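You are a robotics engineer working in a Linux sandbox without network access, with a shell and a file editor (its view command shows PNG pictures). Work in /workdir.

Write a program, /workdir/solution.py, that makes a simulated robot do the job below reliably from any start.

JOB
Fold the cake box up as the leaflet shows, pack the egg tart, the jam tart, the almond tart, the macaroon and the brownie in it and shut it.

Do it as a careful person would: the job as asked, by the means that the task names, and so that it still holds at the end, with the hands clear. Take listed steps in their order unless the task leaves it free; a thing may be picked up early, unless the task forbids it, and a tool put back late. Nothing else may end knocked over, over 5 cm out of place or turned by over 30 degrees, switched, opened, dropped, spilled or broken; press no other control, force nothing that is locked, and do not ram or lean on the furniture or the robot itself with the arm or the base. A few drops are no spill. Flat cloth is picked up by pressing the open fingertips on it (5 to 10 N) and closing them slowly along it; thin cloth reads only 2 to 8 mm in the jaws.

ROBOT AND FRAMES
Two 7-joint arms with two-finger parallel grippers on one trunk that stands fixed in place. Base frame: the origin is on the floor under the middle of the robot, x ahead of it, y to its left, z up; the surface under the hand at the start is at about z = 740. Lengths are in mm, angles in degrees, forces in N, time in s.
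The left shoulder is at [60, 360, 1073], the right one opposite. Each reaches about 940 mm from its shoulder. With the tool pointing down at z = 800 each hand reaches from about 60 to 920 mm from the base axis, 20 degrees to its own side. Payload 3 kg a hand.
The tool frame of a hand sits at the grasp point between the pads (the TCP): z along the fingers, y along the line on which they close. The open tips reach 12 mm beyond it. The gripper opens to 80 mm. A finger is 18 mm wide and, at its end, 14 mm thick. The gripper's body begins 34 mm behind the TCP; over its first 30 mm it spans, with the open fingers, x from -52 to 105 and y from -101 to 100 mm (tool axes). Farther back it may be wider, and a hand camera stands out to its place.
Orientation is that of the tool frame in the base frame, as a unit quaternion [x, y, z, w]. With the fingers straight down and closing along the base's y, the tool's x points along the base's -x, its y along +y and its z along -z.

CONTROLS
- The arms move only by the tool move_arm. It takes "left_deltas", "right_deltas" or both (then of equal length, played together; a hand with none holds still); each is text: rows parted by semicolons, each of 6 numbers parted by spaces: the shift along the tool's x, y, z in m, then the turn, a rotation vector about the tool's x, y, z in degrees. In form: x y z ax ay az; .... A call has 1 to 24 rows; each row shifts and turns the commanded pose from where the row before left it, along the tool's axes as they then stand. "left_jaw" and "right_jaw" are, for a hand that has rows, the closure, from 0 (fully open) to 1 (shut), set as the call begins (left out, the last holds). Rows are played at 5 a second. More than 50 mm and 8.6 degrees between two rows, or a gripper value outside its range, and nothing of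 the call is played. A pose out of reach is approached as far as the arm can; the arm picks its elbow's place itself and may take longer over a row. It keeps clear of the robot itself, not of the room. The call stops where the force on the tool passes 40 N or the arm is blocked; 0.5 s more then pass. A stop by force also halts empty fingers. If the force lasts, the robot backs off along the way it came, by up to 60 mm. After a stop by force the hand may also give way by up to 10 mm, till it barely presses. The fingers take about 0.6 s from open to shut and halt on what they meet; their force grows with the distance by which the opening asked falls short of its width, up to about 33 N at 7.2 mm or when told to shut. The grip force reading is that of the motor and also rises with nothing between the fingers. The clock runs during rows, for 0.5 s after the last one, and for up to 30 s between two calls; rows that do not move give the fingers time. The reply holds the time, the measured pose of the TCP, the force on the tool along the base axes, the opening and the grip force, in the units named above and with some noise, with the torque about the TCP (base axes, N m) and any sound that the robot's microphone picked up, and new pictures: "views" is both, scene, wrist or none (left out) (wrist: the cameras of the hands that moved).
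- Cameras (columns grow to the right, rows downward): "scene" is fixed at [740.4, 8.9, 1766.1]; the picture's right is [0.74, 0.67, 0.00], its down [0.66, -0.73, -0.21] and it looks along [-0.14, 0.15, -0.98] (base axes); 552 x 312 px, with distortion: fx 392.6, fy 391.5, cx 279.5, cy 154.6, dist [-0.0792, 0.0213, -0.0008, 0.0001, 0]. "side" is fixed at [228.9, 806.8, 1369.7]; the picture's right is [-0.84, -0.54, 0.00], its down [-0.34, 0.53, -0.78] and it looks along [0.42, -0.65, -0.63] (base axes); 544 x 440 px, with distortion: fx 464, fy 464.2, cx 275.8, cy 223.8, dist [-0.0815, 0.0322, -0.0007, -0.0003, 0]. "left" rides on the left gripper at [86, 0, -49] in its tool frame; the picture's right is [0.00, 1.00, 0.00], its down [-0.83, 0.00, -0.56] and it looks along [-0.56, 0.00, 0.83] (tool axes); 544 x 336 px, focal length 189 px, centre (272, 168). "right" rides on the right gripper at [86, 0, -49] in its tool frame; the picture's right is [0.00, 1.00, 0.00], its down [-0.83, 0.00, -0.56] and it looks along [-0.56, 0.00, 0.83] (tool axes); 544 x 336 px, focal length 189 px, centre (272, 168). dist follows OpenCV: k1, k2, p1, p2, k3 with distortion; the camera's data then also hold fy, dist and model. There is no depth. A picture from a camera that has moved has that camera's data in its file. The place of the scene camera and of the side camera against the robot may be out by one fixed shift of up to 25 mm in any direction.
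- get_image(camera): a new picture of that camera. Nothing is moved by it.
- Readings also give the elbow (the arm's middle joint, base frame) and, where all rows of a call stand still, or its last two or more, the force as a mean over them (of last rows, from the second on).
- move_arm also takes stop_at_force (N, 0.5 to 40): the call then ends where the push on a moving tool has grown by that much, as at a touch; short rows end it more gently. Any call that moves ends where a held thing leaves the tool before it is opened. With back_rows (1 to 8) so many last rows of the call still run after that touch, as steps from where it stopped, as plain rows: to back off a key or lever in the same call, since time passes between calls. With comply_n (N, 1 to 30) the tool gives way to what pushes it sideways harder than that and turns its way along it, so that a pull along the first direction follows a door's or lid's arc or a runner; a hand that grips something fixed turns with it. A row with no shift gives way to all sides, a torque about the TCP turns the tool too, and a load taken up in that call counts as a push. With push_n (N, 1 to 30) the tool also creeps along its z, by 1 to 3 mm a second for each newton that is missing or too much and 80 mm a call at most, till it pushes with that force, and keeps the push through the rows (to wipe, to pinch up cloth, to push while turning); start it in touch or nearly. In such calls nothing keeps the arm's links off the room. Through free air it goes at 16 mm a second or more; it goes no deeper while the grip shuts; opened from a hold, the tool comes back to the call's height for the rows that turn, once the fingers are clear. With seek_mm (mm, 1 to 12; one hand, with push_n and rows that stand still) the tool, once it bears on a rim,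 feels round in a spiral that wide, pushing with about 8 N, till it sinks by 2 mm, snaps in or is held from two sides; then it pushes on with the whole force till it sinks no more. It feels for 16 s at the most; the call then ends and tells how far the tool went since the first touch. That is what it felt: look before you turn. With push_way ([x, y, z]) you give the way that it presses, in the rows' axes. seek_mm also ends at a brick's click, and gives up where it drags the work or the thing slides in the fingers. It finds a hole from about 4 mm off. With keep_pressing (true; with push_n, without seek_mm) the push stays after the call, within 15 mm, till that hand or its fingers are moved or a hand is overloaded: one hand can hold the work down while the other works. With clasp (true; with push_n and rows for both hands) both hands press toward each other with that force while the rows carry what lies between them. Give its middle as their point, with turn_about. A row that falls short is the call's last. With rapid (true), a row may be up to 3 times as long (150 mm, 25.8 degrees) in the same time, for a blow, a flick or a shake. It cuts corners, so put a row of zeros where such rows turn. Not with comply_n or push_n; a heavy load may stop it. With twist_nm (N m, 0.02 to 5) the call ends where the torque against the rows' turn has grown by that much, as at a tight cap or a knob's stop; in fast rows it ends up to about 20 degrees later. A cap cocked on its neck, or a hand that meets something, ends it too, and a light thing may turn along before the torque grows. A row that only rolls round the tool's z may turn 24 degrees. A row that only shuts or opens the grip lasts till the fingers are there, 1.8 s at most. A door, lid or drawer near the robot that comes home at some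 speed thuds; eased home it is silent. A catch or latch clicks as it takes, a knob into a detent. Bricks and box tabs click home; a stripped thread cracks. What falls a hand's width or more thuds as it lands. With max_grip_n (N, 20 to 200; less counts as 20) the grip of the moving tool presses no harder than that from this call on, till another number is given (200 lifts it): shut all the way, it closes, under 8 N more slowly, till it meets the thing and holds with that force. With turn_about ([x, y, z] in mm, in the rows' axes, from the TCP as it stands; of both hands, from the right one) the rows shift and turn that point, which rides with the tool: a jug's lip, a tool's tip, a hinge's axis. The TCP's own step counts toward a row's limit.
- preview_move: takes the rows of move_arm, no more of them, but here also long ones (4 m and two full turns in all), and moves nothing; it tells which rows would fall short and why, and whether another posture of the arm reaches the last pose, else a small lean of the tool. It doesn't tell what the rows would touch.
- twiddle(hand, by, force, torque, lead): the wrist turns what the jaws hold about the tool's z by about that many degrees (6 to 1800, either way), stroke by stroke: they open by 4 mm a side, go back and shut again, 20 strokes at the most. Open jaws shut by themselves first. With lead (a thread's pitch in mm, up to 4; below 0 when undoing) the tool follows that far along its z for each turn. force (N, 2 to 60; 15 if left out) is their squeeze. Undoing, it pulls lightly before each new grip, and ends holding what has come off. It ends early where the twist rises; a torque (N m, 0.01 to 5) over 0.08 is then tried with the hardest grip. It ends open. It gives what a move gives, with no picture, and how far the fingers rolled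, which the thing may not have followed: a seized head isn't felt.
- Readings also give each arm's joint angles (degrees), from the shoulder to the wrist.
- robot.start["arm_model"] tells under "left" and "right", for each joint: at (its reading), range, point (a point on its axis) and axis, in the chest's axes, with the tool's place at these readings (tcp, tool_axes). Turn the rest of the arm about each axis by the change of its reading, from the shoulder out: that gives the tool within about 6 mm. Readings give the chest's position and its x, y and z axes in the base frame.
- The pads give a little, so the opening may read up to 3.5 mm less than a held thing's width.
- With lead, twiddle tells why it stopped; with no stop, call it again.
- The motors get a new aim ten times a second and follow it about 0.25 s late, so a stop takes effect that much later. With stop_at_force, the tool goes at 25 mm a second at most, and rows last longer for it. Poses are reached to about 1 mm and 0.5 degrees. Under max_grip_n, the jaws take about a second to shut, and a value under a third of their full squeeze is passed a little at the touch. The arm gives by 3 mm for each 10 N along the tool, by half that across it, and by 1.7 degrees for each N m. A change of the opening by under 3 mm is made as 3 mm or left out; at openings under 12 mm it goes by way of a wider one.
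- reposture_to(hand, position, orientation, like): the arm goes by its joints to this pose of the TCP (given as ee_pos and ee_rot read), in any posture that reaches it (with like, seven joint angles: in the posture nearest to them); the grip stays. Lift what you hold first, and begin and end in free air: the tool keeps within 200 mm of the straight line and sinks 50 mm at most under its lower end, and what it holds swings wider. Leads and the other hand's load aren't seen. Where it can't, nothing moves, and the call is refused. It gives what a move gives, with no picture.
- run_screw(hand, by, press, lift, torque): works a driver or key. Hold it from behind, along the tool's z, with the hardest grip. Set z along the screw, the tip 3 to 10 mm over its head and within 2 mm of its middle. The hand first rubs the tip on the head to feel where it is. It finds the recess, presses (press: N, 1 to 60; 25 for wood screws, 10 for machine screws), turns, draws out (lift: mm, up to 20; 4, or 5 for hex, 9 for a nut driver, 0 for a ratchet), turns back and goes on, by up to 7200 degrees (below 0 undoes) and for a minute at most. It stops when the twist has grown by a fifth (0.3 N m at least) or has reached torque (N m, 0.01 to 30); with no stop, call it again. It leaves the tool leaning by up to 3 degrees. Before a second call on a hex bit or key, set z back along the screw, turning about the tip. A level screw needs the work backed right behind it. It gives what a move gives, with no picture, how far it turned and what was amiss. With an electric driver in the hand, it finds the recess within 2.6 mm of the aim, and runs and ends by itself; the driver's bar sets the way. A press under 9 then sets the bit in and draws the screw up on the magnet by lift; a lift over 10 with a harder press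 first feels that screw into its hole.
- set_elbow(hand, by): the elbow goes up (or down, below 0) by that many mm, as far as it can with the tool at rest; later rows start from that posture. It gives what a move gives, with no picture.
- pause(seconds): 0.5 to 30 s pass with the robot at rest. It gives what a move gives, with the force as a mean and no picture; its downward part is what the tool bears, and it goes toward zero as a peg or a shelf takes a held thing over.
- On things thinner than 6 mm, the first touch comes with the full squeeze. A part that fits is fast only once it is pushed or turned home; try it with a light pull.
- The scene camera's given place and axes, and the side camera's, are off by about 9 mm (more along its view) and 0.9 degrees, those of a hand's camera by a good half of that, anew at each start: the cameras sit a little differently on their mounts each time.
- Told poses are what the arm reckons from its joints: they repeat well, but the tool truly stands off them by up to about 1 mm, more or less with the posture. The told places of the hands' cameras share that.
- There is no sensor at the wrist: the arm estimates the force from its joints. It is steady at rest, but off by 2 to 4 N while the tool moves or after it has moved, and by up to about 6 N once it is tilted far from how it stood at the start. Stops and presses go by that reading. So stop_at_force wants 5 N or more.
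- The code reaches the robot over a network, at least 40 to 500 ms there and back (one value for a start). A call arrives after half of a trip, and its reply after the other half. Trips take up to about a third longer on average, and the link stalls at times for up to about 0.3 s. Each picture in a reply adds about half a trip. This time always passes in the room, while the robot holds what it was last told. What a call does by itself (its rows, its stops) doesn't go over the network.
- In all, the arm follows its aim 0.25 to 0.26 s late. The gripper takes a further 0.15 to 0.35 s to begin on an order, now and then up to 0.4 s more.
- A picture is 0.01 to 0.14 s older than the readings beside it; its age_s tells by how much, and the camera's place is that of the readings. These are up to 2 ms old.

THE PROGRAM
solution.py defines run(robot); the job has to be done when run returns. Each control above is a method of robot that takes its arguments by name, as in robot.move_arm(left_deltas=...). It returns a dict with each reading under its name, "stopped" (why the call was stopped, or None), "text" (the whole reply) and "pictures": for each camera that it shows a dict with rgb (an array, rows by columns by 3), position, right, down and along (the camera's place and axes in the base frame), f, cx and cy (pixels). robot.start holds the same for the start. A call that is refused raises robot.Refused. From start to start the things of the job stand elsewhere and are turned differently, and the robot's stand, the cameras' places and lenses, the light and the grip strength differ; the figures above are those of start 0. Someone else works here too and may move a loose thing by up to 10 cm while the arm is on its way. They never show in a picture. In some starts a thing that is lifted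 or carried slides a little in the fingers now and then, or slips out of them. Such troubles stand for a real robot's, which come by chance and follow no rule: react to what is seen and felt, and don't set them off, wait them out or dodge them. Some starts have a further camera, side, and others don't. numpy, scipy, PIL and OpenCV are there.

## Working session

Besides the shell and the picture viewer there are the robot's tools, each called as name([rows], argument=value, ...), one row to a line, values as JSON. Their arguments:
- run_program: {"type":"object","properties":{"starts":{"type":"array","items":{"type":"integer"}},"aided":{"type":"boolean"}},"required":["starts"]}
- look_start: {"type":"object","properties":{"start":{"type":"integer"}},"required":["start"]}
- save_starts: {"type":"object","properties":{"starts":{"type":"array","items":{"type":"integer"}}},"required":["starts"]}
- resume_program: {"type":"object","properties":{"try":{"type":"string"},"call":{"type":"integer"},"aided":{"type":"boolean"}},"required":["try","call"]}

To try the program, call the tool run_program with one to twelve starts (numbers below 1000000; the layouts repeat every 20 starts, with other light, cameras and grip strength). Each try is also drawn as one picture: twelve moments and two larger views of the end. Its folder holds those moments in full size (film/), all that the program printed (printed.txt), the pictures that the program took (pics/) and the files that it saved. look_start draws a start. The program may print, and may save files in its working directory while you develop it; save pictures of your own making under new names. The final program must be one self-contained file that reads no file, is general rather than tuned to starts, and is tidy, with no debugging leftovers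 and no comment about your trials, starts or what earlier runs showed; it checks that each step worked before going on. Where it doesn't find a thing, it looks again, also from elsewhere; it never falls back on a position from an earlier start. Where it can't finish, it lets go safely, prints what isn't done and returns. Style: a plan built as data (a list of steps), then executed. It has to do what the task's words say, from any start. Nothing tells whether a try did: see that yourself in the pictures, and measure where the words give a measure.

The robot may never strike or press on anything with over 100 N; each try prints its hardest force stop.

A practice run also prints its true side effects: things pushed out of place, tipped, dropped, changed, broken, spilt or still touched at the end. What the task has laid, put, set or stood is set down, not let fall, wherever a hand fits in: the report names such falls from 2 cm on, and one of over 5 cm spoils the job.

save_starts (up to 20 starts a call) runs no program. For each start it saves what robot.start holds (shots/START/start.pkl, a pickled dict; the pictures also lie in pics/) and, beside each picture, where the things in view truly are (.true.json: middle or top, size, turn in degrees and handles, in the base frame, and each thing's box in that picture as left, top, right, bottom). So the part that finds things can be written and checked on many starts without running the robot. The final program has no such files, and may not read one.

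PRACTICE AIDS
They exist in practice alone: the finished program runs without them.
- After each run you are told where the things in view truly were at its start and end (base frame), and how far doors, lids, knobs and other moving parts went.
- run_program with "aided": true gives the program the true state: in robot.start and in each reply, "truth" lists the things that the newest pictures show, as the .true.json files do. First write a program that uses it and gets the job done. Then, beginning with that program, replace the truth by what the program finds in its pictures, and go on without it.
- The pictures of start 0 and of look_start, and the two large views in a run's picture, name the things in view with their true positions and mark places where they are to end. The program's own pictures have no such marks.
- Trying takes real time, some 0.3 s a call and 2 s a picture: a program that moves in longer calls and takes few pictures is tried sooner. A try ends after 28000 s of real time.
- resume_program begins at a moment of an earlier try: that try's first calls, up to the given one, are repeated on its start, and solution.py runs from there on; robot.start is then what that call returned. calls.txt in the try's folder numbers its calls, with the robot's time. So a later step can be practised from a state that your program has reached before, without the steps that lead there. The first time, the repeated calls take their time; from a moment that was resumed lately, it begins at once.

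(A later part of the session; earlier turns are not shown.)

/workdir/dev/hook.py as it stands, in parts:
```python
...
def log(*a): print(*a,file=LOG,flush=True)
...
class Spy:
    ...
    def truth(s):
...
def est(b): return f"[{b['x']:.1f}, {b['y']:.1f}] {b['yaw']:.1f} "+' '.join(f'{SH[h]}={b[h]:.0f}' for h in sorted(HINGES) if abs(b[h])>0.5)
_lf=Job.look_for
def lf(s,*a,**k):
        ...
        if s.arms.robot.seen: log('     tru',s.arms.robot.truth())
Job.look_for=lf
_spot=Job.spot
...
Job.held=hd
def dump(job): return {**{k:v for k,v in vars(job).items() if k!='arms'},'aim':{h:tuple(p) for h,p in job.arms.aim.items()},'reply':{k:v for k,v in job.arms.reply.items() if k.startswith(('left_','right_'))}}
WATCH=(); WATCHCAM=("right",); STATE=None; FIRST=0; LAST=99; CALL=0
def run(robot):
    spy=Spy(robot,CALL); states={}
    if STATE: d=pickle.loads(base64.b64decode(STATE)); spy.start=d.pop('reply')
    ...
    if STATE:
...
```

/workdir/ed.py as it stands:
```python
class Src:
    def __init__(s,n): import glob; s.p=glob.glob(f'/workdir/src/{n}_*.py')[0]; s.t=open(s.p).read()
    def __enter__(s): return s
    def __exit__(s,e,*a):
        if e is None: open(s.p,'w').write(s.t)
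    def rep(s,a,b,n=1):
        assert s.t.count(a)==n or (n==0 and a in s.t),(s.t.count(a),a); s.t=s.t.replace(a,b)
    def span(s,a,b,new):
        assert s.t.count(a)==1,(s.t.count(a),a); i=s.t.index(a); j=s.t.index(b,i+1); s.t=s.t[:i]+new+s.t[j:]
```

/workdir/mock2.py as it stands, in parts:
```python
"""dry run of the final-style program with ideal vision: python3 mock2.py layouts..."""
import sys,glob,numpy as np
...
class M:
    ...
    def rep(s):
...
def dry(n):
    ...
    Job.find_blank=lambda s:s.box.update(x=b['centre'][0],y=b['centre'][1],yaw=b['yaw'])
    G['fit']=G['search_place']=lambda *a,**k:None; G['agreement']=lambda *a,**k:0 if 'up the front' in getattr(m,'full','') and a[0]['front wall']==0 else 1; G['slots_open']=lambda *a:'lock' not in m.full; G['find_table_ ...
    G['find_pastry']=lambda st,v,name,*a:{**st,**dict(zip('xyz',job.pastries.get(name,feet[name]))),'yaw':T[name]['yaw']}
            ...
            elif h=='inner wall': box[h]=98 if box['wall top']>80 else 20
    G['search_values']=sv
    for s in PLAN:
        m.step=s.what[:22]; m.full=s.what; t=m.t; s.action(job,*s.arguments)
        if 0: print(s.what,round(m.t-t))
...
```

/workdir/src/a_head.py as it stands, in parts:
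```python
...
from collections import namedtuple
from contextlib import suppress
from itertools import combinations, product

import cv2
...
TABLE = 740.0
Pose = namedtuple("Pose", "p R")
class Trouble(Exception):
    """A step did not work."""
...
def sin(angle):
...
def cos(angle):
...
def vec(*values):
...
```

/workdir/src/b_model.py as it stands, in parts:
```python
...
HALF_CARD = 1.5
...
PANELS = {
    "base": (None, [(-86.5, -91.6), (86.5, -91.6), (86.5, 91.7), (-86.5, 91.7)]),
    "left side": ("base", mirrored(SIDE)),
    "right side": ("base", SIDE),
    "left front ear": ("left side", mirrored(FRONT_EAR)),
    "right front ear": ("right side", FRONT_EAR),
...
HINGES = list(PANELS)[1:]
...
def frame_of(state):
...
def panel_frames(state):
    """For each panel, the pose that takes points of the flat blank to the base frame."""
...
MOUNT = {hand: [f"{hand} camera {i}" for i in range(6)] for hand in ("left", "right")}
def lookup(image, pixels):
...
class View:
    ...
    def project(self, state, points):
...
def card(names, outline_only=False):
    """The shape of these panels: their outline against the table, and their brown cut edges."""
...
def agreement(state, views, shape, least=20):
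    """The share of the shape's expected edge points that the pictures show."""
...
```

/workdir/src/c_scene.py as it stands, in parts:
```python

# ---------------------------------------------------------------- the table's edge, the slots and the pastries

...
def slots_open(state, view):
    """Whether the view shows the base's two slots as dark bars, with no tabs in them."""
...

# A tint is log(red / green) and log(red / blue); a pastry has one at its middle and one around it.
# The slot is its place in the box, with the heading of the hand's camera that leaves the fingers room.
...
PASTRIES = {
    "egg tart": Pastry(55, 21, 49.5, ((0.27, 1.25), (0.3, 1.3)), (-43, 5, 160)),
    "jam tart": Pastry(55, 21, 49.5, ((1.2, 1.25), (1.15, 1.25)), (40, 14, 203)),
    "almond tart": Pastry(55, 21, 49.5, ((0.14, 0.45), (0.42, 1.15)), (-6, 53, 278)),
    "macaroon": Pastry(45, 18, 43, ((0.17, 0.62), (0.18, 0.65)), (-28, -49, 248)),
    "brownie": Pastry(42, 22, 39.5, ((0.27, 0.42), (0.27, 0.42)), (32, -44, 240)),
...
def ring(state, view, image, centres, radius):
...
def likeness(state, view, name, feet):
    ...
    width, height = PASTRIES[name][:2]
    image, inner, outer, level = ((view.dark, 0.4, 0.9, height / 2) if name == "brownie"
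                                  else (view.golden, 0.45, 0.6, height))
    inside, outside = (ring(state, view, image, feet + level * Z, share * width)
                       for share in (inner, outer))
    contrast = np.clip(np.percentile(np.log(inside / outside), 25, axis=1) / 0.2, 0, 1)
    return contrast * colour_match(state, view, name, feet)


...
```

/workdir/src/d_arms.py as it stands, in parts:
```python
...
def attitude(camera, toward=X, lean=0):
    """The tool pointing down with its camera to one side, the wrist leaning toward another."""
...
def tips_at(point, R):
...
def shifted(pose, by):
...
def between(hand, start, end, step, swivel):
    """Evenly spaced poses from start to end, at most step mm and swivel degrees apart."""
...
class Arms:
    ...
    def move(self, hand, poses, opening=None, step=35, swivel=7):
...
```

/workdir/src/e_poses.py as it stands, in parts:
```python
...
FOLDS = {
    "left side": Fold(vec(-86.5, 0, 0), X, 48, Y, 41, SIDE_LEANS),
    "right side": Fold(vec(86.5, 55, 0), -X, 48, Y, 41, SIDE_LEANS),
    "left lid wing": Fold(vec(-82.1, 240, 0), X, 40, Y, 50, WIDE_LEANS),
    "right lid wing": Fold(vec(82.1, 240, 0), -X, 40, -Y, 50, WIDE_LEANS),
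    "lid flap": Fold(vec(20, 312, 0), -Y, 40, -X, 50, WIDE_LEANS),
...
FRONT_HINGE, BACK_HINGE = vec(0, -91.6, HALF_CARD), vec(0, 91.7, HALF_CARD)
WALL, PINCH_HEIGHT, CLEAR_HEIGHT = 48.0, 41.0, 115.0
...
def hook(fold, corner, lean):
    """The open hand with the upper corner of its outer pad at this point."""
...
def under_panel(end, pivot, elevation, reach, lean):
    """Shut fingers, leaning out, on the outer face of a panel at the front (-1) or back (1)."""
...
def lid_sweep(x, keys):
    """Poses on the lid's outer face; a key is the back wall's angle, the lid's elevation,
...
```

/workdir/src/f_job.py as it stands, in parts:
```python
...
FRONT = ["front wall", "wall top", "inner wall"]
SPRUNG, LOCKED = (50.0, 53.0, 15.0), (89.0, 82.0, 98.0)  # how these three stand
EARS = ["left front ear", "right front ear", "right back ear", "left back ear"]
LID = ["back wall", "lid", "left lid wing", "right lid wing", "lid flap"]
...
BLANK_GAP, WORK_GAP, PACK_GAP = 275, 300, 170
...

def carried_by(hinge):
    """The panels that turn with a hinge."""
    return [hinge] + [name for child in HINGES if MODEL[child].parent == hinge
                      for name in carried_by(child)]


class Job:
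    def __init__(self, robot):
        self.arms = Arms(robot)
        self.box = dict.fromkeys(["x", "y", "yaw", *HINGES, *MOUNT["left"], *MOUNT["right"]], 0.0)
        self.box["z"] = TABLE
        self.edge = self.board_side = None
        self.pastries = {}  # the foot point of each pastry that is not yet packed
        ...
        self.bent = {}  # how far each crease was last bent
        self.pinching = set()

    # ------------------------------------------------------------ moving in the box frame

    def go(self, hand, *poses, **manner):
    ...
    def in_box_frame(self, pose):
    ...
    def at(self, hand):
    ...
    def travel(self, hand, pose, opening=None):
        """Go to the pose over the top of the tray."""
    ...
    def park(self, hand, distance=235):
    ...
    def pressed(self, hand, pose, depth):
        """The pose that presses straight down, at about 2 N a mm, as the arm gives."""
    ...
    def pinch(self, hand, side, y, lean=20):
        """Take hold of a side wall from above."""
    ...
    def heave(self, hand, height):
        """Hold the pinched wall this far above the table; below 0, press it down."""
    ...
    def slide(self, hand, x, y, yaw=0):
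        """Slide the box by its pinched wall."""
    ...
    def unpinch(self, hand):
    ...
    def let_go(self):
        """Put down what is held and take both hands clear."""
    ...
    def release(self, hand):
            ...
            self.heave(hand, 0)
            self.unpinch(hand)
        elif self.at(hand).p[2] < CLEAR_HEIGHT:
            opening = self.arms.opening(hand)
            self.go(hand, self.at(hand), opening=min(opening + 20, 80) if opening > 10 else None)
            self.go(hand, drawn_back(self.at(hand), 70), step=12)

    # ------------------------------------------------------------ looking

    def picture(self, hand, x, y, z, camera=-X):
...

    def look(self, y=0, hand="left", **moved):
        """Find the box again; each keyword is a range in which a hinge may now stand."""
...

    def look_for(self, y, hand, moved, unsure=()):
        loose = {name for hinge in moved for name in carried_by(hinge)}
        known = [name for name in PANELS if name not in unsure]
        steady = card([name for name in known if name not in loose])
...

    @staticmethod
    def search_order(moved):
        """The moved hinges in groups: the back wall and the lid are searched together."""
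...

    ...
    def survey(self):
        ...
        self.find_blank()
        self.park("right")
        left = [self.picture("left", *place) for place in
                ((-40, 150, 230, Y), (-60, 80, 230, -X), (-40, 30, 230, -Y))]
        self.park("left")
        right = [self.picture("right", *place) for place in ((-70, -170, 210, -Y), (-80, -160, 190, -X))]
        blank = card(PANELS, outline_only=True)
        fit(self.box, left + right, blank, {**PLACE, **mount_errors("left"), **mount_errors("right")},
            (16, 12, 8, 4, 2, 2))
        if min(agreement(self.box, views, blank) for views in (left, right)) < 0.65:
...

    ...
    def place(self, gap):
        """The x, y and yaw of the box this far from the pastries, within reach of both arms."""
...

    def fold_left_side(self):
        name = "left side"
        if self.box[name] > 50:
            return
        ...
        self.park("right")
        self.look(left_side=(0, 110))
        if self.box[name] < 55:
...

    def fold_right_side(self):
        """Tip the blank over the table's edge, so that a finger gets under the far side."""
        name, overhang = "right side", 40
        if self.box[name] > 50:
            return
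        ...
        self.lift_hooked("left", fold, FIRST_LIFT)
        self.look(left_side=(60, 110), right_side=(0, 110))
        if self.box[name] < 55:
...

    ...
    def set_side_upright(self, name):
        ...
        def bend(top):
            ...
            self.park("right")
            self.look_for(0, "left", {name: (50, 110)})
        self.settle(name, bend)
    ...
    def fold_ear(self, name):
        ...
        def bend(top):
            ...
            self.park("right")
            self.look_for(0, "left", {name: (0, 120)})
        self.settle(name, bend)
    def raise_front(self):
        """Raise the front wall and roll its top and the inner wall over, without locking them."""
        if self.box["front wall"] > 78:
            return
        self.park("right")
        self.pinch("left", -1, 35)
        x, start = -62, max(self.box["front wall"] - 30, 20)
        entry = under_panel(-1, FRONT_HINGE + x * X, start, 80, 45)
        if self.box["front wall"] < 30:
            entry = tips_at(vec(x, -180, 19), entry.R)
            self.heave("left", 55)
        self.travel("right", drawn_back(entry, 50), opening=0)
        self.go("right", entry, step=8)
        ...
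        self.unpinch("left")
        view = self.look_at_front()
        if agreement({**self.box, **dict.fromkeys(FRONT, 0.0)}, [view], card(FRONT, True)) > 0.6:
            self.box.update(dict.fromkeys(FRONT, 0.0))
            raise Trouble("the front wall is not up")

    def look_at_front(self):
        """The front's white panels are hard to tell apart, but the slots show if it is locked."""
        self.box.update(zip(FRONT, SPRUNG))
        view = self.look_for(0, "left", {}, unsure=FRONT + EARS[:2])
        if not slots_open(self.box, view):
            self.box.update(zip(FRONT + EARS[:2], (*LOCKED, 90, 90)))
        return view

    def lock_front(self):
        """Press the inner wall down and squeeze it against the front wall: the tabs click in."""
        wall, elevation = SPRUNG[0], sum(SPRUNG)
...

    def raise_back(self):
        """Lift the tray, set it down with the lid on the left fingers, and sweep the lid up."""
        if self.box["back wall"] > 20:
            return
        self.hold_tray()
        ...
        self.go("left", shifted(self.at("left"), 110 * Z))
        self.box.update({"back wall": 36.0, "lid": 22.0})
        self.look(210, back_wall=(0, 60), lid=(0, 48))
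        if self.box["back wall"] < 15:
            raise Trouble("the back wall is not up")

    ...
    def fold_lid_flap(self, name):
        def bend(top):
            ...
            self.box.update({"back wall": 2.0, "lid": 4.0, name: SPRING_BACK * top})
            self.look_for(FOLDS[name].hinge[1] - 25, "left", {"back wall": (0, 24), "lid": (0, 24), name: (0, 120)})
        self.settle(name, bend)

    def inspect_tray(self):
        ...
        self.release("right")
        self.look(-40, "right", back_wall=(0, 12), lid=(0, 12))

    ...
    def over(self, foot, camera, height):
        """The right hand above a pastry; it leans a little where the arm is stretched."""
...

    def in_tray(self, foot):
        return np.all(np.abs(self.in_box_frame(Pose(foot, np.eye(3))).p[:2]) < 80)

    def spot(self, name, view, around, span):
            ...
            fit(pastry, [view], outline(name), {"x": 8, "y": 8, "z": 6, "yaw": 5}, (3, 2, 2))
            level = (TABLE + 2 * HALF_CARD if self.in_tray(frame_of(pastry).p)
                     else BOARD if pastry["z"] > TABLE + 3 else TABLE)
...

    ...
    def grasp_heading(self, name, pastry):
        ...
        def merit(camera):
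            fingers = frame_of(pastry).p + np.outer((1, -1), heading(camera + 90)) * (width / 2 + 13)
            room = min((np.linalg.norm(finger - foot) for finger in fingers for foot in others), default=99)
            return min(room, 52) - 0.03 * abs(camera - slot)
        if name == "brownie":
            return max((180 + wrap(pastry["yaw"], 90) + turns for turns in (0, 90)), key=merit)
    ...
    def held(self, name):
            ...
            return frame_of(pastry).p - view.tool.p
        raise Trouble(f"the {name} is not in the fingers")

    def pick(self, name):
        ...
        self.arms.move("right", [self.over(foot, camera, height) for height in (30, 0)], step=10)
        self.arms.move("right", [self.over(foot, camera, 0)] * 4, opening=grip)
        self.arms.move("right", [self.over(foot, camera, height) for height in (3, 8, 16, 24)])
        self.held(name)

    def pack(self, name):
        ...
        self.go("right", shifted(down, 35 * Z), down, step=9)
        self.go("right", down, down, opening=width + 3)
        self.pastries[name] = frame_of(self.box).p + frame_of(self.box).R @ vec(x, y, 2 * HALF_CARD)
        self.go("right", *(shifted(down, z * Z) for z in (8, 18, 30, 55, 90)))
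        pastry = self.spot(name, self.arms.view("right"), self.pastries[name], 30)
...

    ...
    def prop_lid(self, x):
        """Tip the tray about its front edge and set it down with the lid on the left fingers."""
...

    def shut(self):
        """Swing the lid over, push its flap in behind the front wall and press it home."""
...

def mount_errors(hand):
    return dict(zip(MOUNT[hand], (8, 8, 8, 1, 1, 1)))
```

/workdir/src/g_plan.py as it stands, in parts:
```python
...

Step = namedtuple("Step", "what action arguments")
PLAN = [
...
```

View /workdir/tmp/a.png

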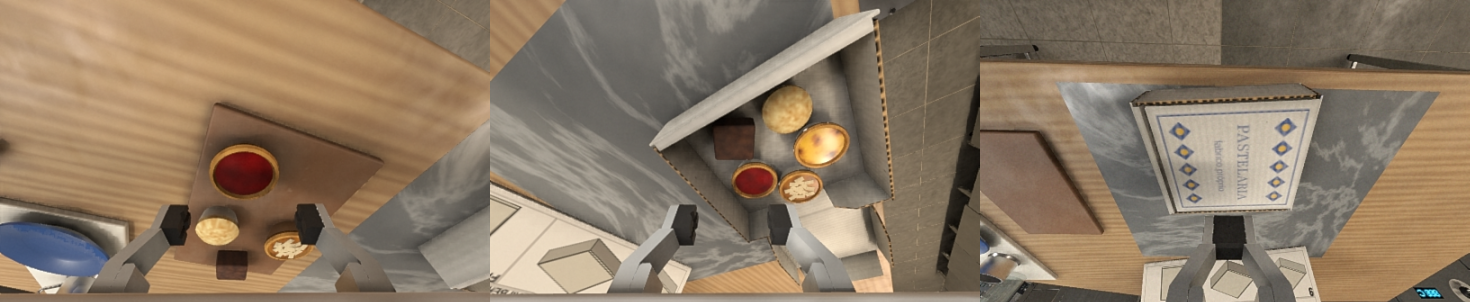

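```bash
cd /workdir && cp -r src src_059 && python3 - <<'E'
from ed import Src
with Src('a') as s:
    s.rep("from contextlib import suppress\n","from contextlib import suppress\nfrom functools import partial\n")
with Src('c') as s:
    s.rep('''    image, inner, outer, level = ((view.dark, 0.4, 0.9, height / 2) if name == "brownie"
                                  else (view.golden, 0.45, 0.6, height))
    inside, outside = (ring(state, view, image, feet + level * Z, share * width)
                       for share in (inner, outer))
    contrast = np.clip(np.percentile(np.log(inside / outside), 25, axis=1) / 0.2, 0, 1)
''','''    image, shares, level = ((view.dark, (0.4, 0.9), height / 2) if name == "brownie"
                            else (view.golden, (0.45, 0.48, 0.6), height))
    *inside, outside = (ring(state, view, image, feet + level * Z, share * width) for share in shares)
    contrast = np.log(np.max(inside, axis=0) / outside)
    contrast = np.clip(np.percentile(contrast, 25, axis=1) / 0.2, 0, 1)
''')
    s.rep('''# A tint is log''','''def lid_elevation(state, views):
    """The lid's angle at which its print looks alike in two views; 0 if it is not over the box."""
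    flat = np.stack(np.meshgrid(np.arange(-66, 67, 1.5), np.arange(160, 300, 1.5), -HALF_CARD), -1)

    def match(elevation):
        p, R = panel_frames({**state, "back wall": 88, "lid": elevation - 88})["lid"]
        patches = [lookup(view.pale, view.project(state, p + flat[:, :, 0] @ R.T)) for view in views]
        details = [cv2.GaussianBlur(each, (0, 0), 1.2) - cv2.GaussianBlur(each, (0, 0), 5)
                   for each in patches]
        return np.corrcoef([each.ravel() for each in details])[0, 1]
    best = max(np.arange(120.0, 186), key=match)
    return best if match(best) > 0.4 else 0.0


# A tint is log''')
    s.rep("the table's edge, the slots and the pastries","the table, the slots, the lid, the pastries")
with Src('f') as s:
    s.rep('''

def carried_by(hinge):''','''
# After work on a crease: where along the box to look, and the ranges of the hinges that have moved
LYING = {"back wall": (0, 24), "lid": (0, 24)}
SIGHTS = {
    "left side": (0, {"left side": (0, 110)}),
    "right side": (0, {"left side": (50, 110), "right side": (0, 110)}),
    **{ear: (0, {ear: (0, 120)}) for ear in EARS},
    "back wall": (210, {"back wall": (0, 60), "lid": (0, 48)}),
    **{name: (FOLDS[name].hinge[1] - 25, {**LYING, name: (0, 120)}) for name in LID[2:]},
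}


def carried_by(hinge):''')
    s.rep('''        self.box = dict.fromkeys(["x", "y", "yaw", *HINGES, *MOUNT["left"], *MOUNT["right"]], 0.0)
        self.box["z"] = TABLE
''','''        self.box = dict.fromkeys(["yaw", *HINGES, *MOUNT["left"], *MOUNT["right"]], 0.0)
        self.box.update(zip("xy", np.mean([aim.p for aim in self.arms.aim.values()], axis=0)), z=TABLE)
''')
    s.rep('''        self.pinching = set()
''','''        self.pinching = set()
        self.taken_from = None  # the right hand's pose when it gripped the pastry that it holds
''')
    s.rep('''            self.unpinch(hand)
        elif self.at(hand).p[2] < CLEAR_HEIGHT:
''','''            self.unpinch(hand)
        elif hand == "right" and self.taken_from:
            place, self.taken_from = self.taken_from, None
            self.travel(hand, shifted(place, 30 * Z))
            self.go(hand, place, step=9)
            self.release(hand)
        elif self.at(hand).p[2] < CLEAR_HEIGHT:
''')
    s.span('    def look(self, y=0, hand="left", **moved):','        known = [name for name in PANELS if name not in unsure]','''    def look(self, y=0, moved=(), hand="left", unsure=()):
        """Find the box again; moved gives the range in which each of some hinges may now stand."""
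        loose = {name for hinge in moved for name in carried_by(hinge)}
''')
    s.rep('''    @staticmethod
    def search_order''','''    def look_at(self, name):
        self.look(*SIGHTS[name])

    @staticmethod
    def search_order''')
    s.rep('''    def fold_left_side(self):
        name = "left side"
''','''    def fold_left_side(self, name):
''')
    s.rep('self.look(left_side=(0, 110))','self.look_at(name)')
    s.rep('def fold_right_side(self):','def fold_right_side(self, name):')
    s.rep('        name, overhang = "right side", 40\n','        overhang = 40\n')
    s.rep('self.look(left_side=(60, 110), right_side=(0, 110))','self.look_at(name)')
    s.rep('self.look_for(0, "left", {name: (50, 110)})','self.look(0, {name: (50, 110)})')
    s.rep('self.look_for(0, "left", {name: (0, 120)})','self.look_at(name)')
    s.rep('''        if self.box["front wall"] > 78:
            return
        self.park("right")
        self.pinch("left", -1, 35)
        x, start = -62, max(self.box["front wall"] - 30, 20)
        entry = under_panel(-1, FRONT_HINGE + x * X, start, 80, 45)
        if self.box["front wall"] < 30:
            entry = tips_at(vec(x, -180, 19), entry.R)
            self.heave("left", 55)
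''','''        self.park("right")
        self.pinch("left", -1, 35)
        if self.box["y"] < self.place(WORK_GAP)[1] - 15:
            self.slide("left", *self.place(WORK_GAP))
        x, start = -62, 20
        entry = tips_at(vec(x, -180, 19), attitude(Y, -Y, 45))
        self.heave("left", 55)
''')
    s.span('        view = self.look_at_front()\n','    def lock_front(self):','''        self.look_at_front()
        if self.box["front wall"] == 0:
            raise Trouble("the front wall is not up")

    def look_at_front(self):
        """The front's white panels are hard to tell apart, but the slots show if it is locked."""
        self.box.update(zip(FRONT, SPRUNG))
        view = self.look(unsure=FRONT + EARS[:2])
        flat = {**self.box, **dict.fromkeys(FRONT, 0.0)}
        if agreement(flat, [view], card(FRONT, outline_only=True)) > 0.6:
            self.box = flat
        elif not slots_open(self.box, view):
            self.box.update(zip(FRONT + EARS[:2], (*LOCKED, 90, 90)))

''')
    s.rep('def raise_back(self):','def raise_back(self, name):')
    s.rep('''        if self.box["back wall"] > 20:
''','''        if self.box[name] > 20:
''')
    s.rep('''        self.box.update({"back wall": 36.0, "lid": 22.0})
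        self.look(210, back_wall=(0, 60), lid=(0, 48))
        if self.box["back wall"] < 15:
''','''        self.box.update({name: 36.0, "lid": 22.0})
        self.look_at(name)
        if self.box[name] < 15:
''')
    s.rep('''            self.look_for(FOLDS[name].hinge[1] - 25, "left", {"back wall": (0, 24), "lid": (0, 24), name: (0, 120)})
''','''            self.look_at(name)
''')
    s.rep('self.look(-40, "right", back_wall=(0, 12), lid=(0, 12))','self.look(-40, hand="right")')
    s.rep('''            room = min((np.linalg.norm(finger - foot) for finger in fingers for foot in others), default=99)
            return min(room, 52) - 0.03 * abs(camera - slot)
''','''            gaps = [np.linalg.norm(finger - foot) for finger in fingers for foot in others]
            gaps += [30 + abs(self.from_middle(finger) - 86.5) for finger in fingers]
            return min(*gaps, 52) - 0.03 * abs(camera - slot)
''')
    s.rep('''    def in_tray(self, foot):
        return np.all(np.abs(self.in_box_frame(Pose(foot, np.eye(3))).p[:2]) < 80)
''','''    def from_middle(self, point):
        """How far the point is from the tray's middle, toward the nearest wall."""
        return np.abs(self.in_box_frame(Pose(point, np.eye(3))).p[:2]).max()
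''')
    s.rep('if self.in_tray(frame_of(pastry).p)','if self.from_middle(frame_of(pastry).p) < 80')
    s.rep('''        raise Trouble(f"the {name} is not in the fingers")''','''        self.taken_from = None
        raise Trouble(f"the {name} is not in the fingers")''')
    s.rep('''        self.arms.move("right", [self.over(foot, camera, 0)] * 4, opening=grip)
''','''        self.arms.move("right", [self.over(foot, camera, 0)] * 4, opening=grip)
        self.taken_from = self.at("right")
''')
    s.rep('''        self.go("right", down, down, opening=width + 3)
''','''        self.go("right", down, down, opening=width + 3)
        self.taken_from = None
''')
    s.span('    def shut(self):','def mount_errors(hand):','''    def swing_lid(self, x):
        """Swing the lid up and over, while the right fingertips pin the front wall."""
        self.prop_lid(x)
        pin = tips_at(vec(-20, -88.5, 51.5) + 9 * vec(0, cos(35), sin(35)), attitude(-Y, -Y, 35))
        self.travel("right", shifted(pin, 8 * Z), opening=60)
        self.go("right", self.pressed("right", pin, 6), step=3)
        self.go("left", *lid_sweep(x, [(14, 14, 155, 70), (25, 38, 152, 66), (48, 68, 148, 64),
                                       (64, 89, 135, 70), (80, 108, 120, 68), (90, 128, 110, 57)]))
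        self.go("right", shifted(pin, 5 * Z), step=4)

    def shut(self):
        """Bring the lid down, push its flap in behind the front wall and press it home."""
        x, R = -12, attitude(-Y, -Y, 30)

        def corner_at(y, z):
            return tips_at(vec(0, y, z) + 9 * R[:, 0], R)
        if self.box["back wall"] + self.box["lid"] < 120:
            self.swing_lid(x)
        self.go("right", corner_at(-170, 70), opening=0)
        self.go("left", *lid_sweep(x, [(90, 128, 110, 57), (90, 145, 110, 48), (90, 163, 110, 42)]),
                opening=0)
        self.go("right", corner_at(-112, 78))
        self.go("right", corner_at(-100, 78), corner_at(-74.5, 68), step=4)
        self.go("left", *lid_sweep(x, [(90, 163, 110, 42), (90, 169, 110, 40)]), step=3)
        self.go("right", corner_at(-90, 66), step=4)
        self.go("right", corner_at(-170, 90))
        self.go("left", *lid_sweep(x, [(90, 169, 110, 40), (90, 181, 110, 40)]), step=3)
        self.go("left", *(shifted(self.at("left"), z * Z) for z in (3, 6, 12, 25, 50)))
        self.park("right")
        self.measure_lid()
        if self.box["back wall"] + self.box["lid"] < 177:
            raise Trouble("the lid is not shut")

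    def measure_lid(self):
        views = [self.picture("left", -45, y, 225) for y in (-55, 55)]
        self.park("left")
        elevation = lid_elevation(self.box, views)
        self.box.update({"back wall": min(elevation, 88), "lid": max(elevation - 88, 0)})

    def look_at_lid(self):
        self.measure_lid()
        self.look(-70, hand="right", unsure=LID)
        self.park("right")


''')
with Src('g') as s:
    s.span('Step = namedtuple','def run(robot):','''# The review is the look that tells how things stand after the step has failed.
Step = namedtuple("Step", "what action review")


def crease_step(what, action, name):
    return Step(what.format(name), partial(action, name=name), partial(Job.look_at, name=name))


PLAN = [
    Step("find the blank, the table's edge and the pastries", Job.survey, Job.find_blank),
    crease_step("fold up the {}", Job.fold_left_side, "left side"),
    crease_step("fold up the {}", Job.fold_right_side, "right side"),
    Step("slide the blank back onto the table", Job.move_to_work, Job.look),
    *(crease_step("set the {} upright", Job.set_side_upright, side)
      for side in ("left side", "right side")),
    *(crease_step("fold in the {}", Job.fold_ear, ear) for ear in EARS),
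    Step("fold up the front wall", Job.raise_front, Job.look_at_front),
    Step("lock the inner wall's tabs", Job.lock_front, Job.look_at_front),
    crease_step("fold up the {}", Job.raise_back, "back wall"),
    *(crease_step("fold the {}", Job.fold_lid_flap, flap)
      for flap in ("right lid wing", "left lid wing", "lid flap")),
    Step("look into the open box", Job.inspect_tray, Job.let_go),
    *(Step(f"pack the {name}", partial(Job.pack, name=name), Job.inspect_tray) for name in PASTRIES),
    Step("shut the lid", Job.shut, Job.look_at_lid),
]
ATTEMPTS = 4


def carry_out(job, step):
    """Try a step a few times, letting go and looking afresh in between."""
    for attempt in range(ATTEMPTS):
        try:
            if attempt:
                step.review(job)
            step.action(job)
            return True
        except (Trouble, job.arms.robot.Refused) as trouble:
            print(f"Could not {step.what}: {trouble}")
            job.let_go()
    return False


''')
t=open('dev/hook.py').read()
t=t.replace("_lf=Job.look_for","_lf=Job.look").replace("Job.look_for=lf","Job.look=lf")
t=t.replace("def dump(job)","""_le=lid_elevation
def lid_elevation(st,views):
    r=_le(st,views); log('LID elevation',r,'tru',SPY.truth()); return r
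_cm=colour_match
def colour_match(st,v,name,feet):
    r=_cm(st,v,name,feet)
    if sys._getframe(1).f_code.co_name=='held': log('   held colour',r.round(2).tolist())
    return r
_print=print
def print(*a,**k):
    _print(*a,**k)
    if 'file' not in k: log('PRINT',*a)
def dump(job)""").replace("    spy=Spy(robot,CALL); states={}","    global SPY\n    SPY=spy=Spy(robot,CALL); states={}")
open('dev/hook.py','w').write(t)
t=open('mock2.py').read()
t=t.replace("s.action(job,*s.arguments)","s.action(job)").replace("    G['search_values']=sv","    G['search_values']=sv; G['lid_elevation']=lambda *a:180")
open('mock2.py','w').write(t)
E
grep -n "look_for" src/*.py; (for n in 10 12; do python3 mock2.py $n > tmp/m$n.txt 2>&1 & done; wait; for n in 10 12; do tail -8 tmp/m$n.txt | cut -c1-200; done); sed -n 1,40p tmp/b2.py
```

```text
  File "/workdir/mock2.py", line 61, in <module>
    for a in sys.argv[1:]: dry(int(a))
                           ~~~^^^^^^^^
  File "/workdir/mock2.py", line 54, in dry
    m.step=s.what[:22]; m.full=s.what; t=m.t; s.action(job)
                                              ~~~~~~~~^^^^^
  File "<string>", line 1162, in lock_front
Trouble: the tabs are not in their slots
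  File "/workdir/mock2.py", line 61, in <module>
    for a in sys.argv[1:]: dry(int(a))
                           ~~~^^^^^^^^
  File "/workdir/mock2.py", line 54, in dry
    m.step=s.what[:22]; m.full=s.what; t=m.t; s.action(job)
                                              ~~~~~~~~^^^^^
  File "<string>", line 1162, in lock_front
Trouble: the tabs are not in their slots
exec(open('/workdir/tmp/b1.py').read().split("if __name__")[0])
from multiprocessing import Pool
def one(a):
    s,f=a; T=tr(s); v=vf(f); st=new(0,0,0); t=time.process_time()
    F=find_pastries(st,v,list(PASTRIES),vec(v.tool.p[0]+90,v.tool.p[1],BOARD),220); out=[]
    for name in PASTRIES:
        c=np.array(T[name]['centre'],float); c[2]=BOARD
        vis=v.shows(st,c+20*Z+35*CIRCLE).all()
        if name not in F:
            if vis: out.append(f'miss {name}')
        elif np.linalg.norm(frame_of(F[name]).p-c)>30: out.append(f'FALSE {name} vis{vis} {np.round(frame_of(F[name]).p-c)[:2]}')
    return s,f[9]+f[-13:-10],len(F),round(time.process_time()-t,1),out
with Pool(2) as P:
    for r in P.map(one,list(cases())):
        if r[-1] or r[1][0]=='r': print(*r)
```

```bash
cd /workdir && python3 - <<'E'
t=open('mock2.py').read()
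t=t.replace("0 if 'up the front' in getattr(m,'full','') and a[0]['front wall']==0","0 if ('up the front' in m.full or 'lock' in m.full) and a[0]['front wall']==0")
open('mock2.py','w').write(t)
E
(for n in 10 12; do python3 mock2.py $n > tmp/m$n.txt 2>&1 & done; wait; for n in 10 12; do tail -8 tmp/m$n.txt | cut -c1-200; done); timeout 500 python3 tmp/b2.py | tail -20
```

```text
layout 10 edge 494 pmax -188.0 418 calls 836 s
layout 12 edge 341 pmax -14.0 420 calls 838 s
    fold up the left side | l park:746 lim3j4
    fold up the right side | l picture:805 lim3j4; l drive_over:921 lim2j6; l reposture 
    slide the blank back o | l park:746 lim1j4
    fold up the front wall | r raise_front:1102 clear(15,l5,l6)
    fold the left lid wing | l hook_lid_flap:1206 lim2j4
3 s000 3 1.0 ['miss almond tart']
8 s000 5 1.1 ['FALSE brownie visTrue [-134.   64.]']
13 s000 3 1.0 ['miss almond tart']
15 s000 3 1.1 ['miss egg tart', 'miss almond tart']
18 s000 3 1.0 ['miss jam tart', 'miss macaroon']
19 s000 3 1.1 ['miss egg tart', 'miss almond tart']
30 s000 4 1.2 ['miss almond tart', 'FALSE brownie visTrue [-111.   65.]']
40 s000 3 1.0 ['miss almond tart']
3 r020 5 1.1 []
10 r020 5 1.1 []
12 r020 5 1.1 []
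12 r023 3 1.0 ['miss egg tart', 'FALSE almond tart visFalse [88. -3.]']
12 r025 5 1.1 []
12 r028 5 1.1 []
3 r020 5 1.1 []
10 r020 5 1.0 []
12 r020 5 1.1 []
12 r022 3 1.1 ['miss egg tart', 'FALSE almond tart visTrue [88. -3.]']
12 r025 5 1.1 []
12 r027 5 1.1 []
```

```bash
cd /workdir && ./build
cat > sm <<'E'
#!/bin/bash
# sm RUN : one-line-per-event summary of all starts of a run
for d in /workdir/runs/$1_start*; do echo "== $(basename $d): $(grep -c . $d/log.txt) lines, last $(grep '^STEP' $d/log.txt | tail -1 | cut -c1-60)"; awk '/^STEP/{s=$2} /PRINT|LID elev|REFUSED/{print "  s" s, substr($0,1,170)} /STOP/ && !/held thing/{i=index($0,"STOP"); print "  s" s, $1,$3,$4, substr($0,i,70)}' $d/log.txt; done
E
chmod +x sm
```

```text
(no output)
```

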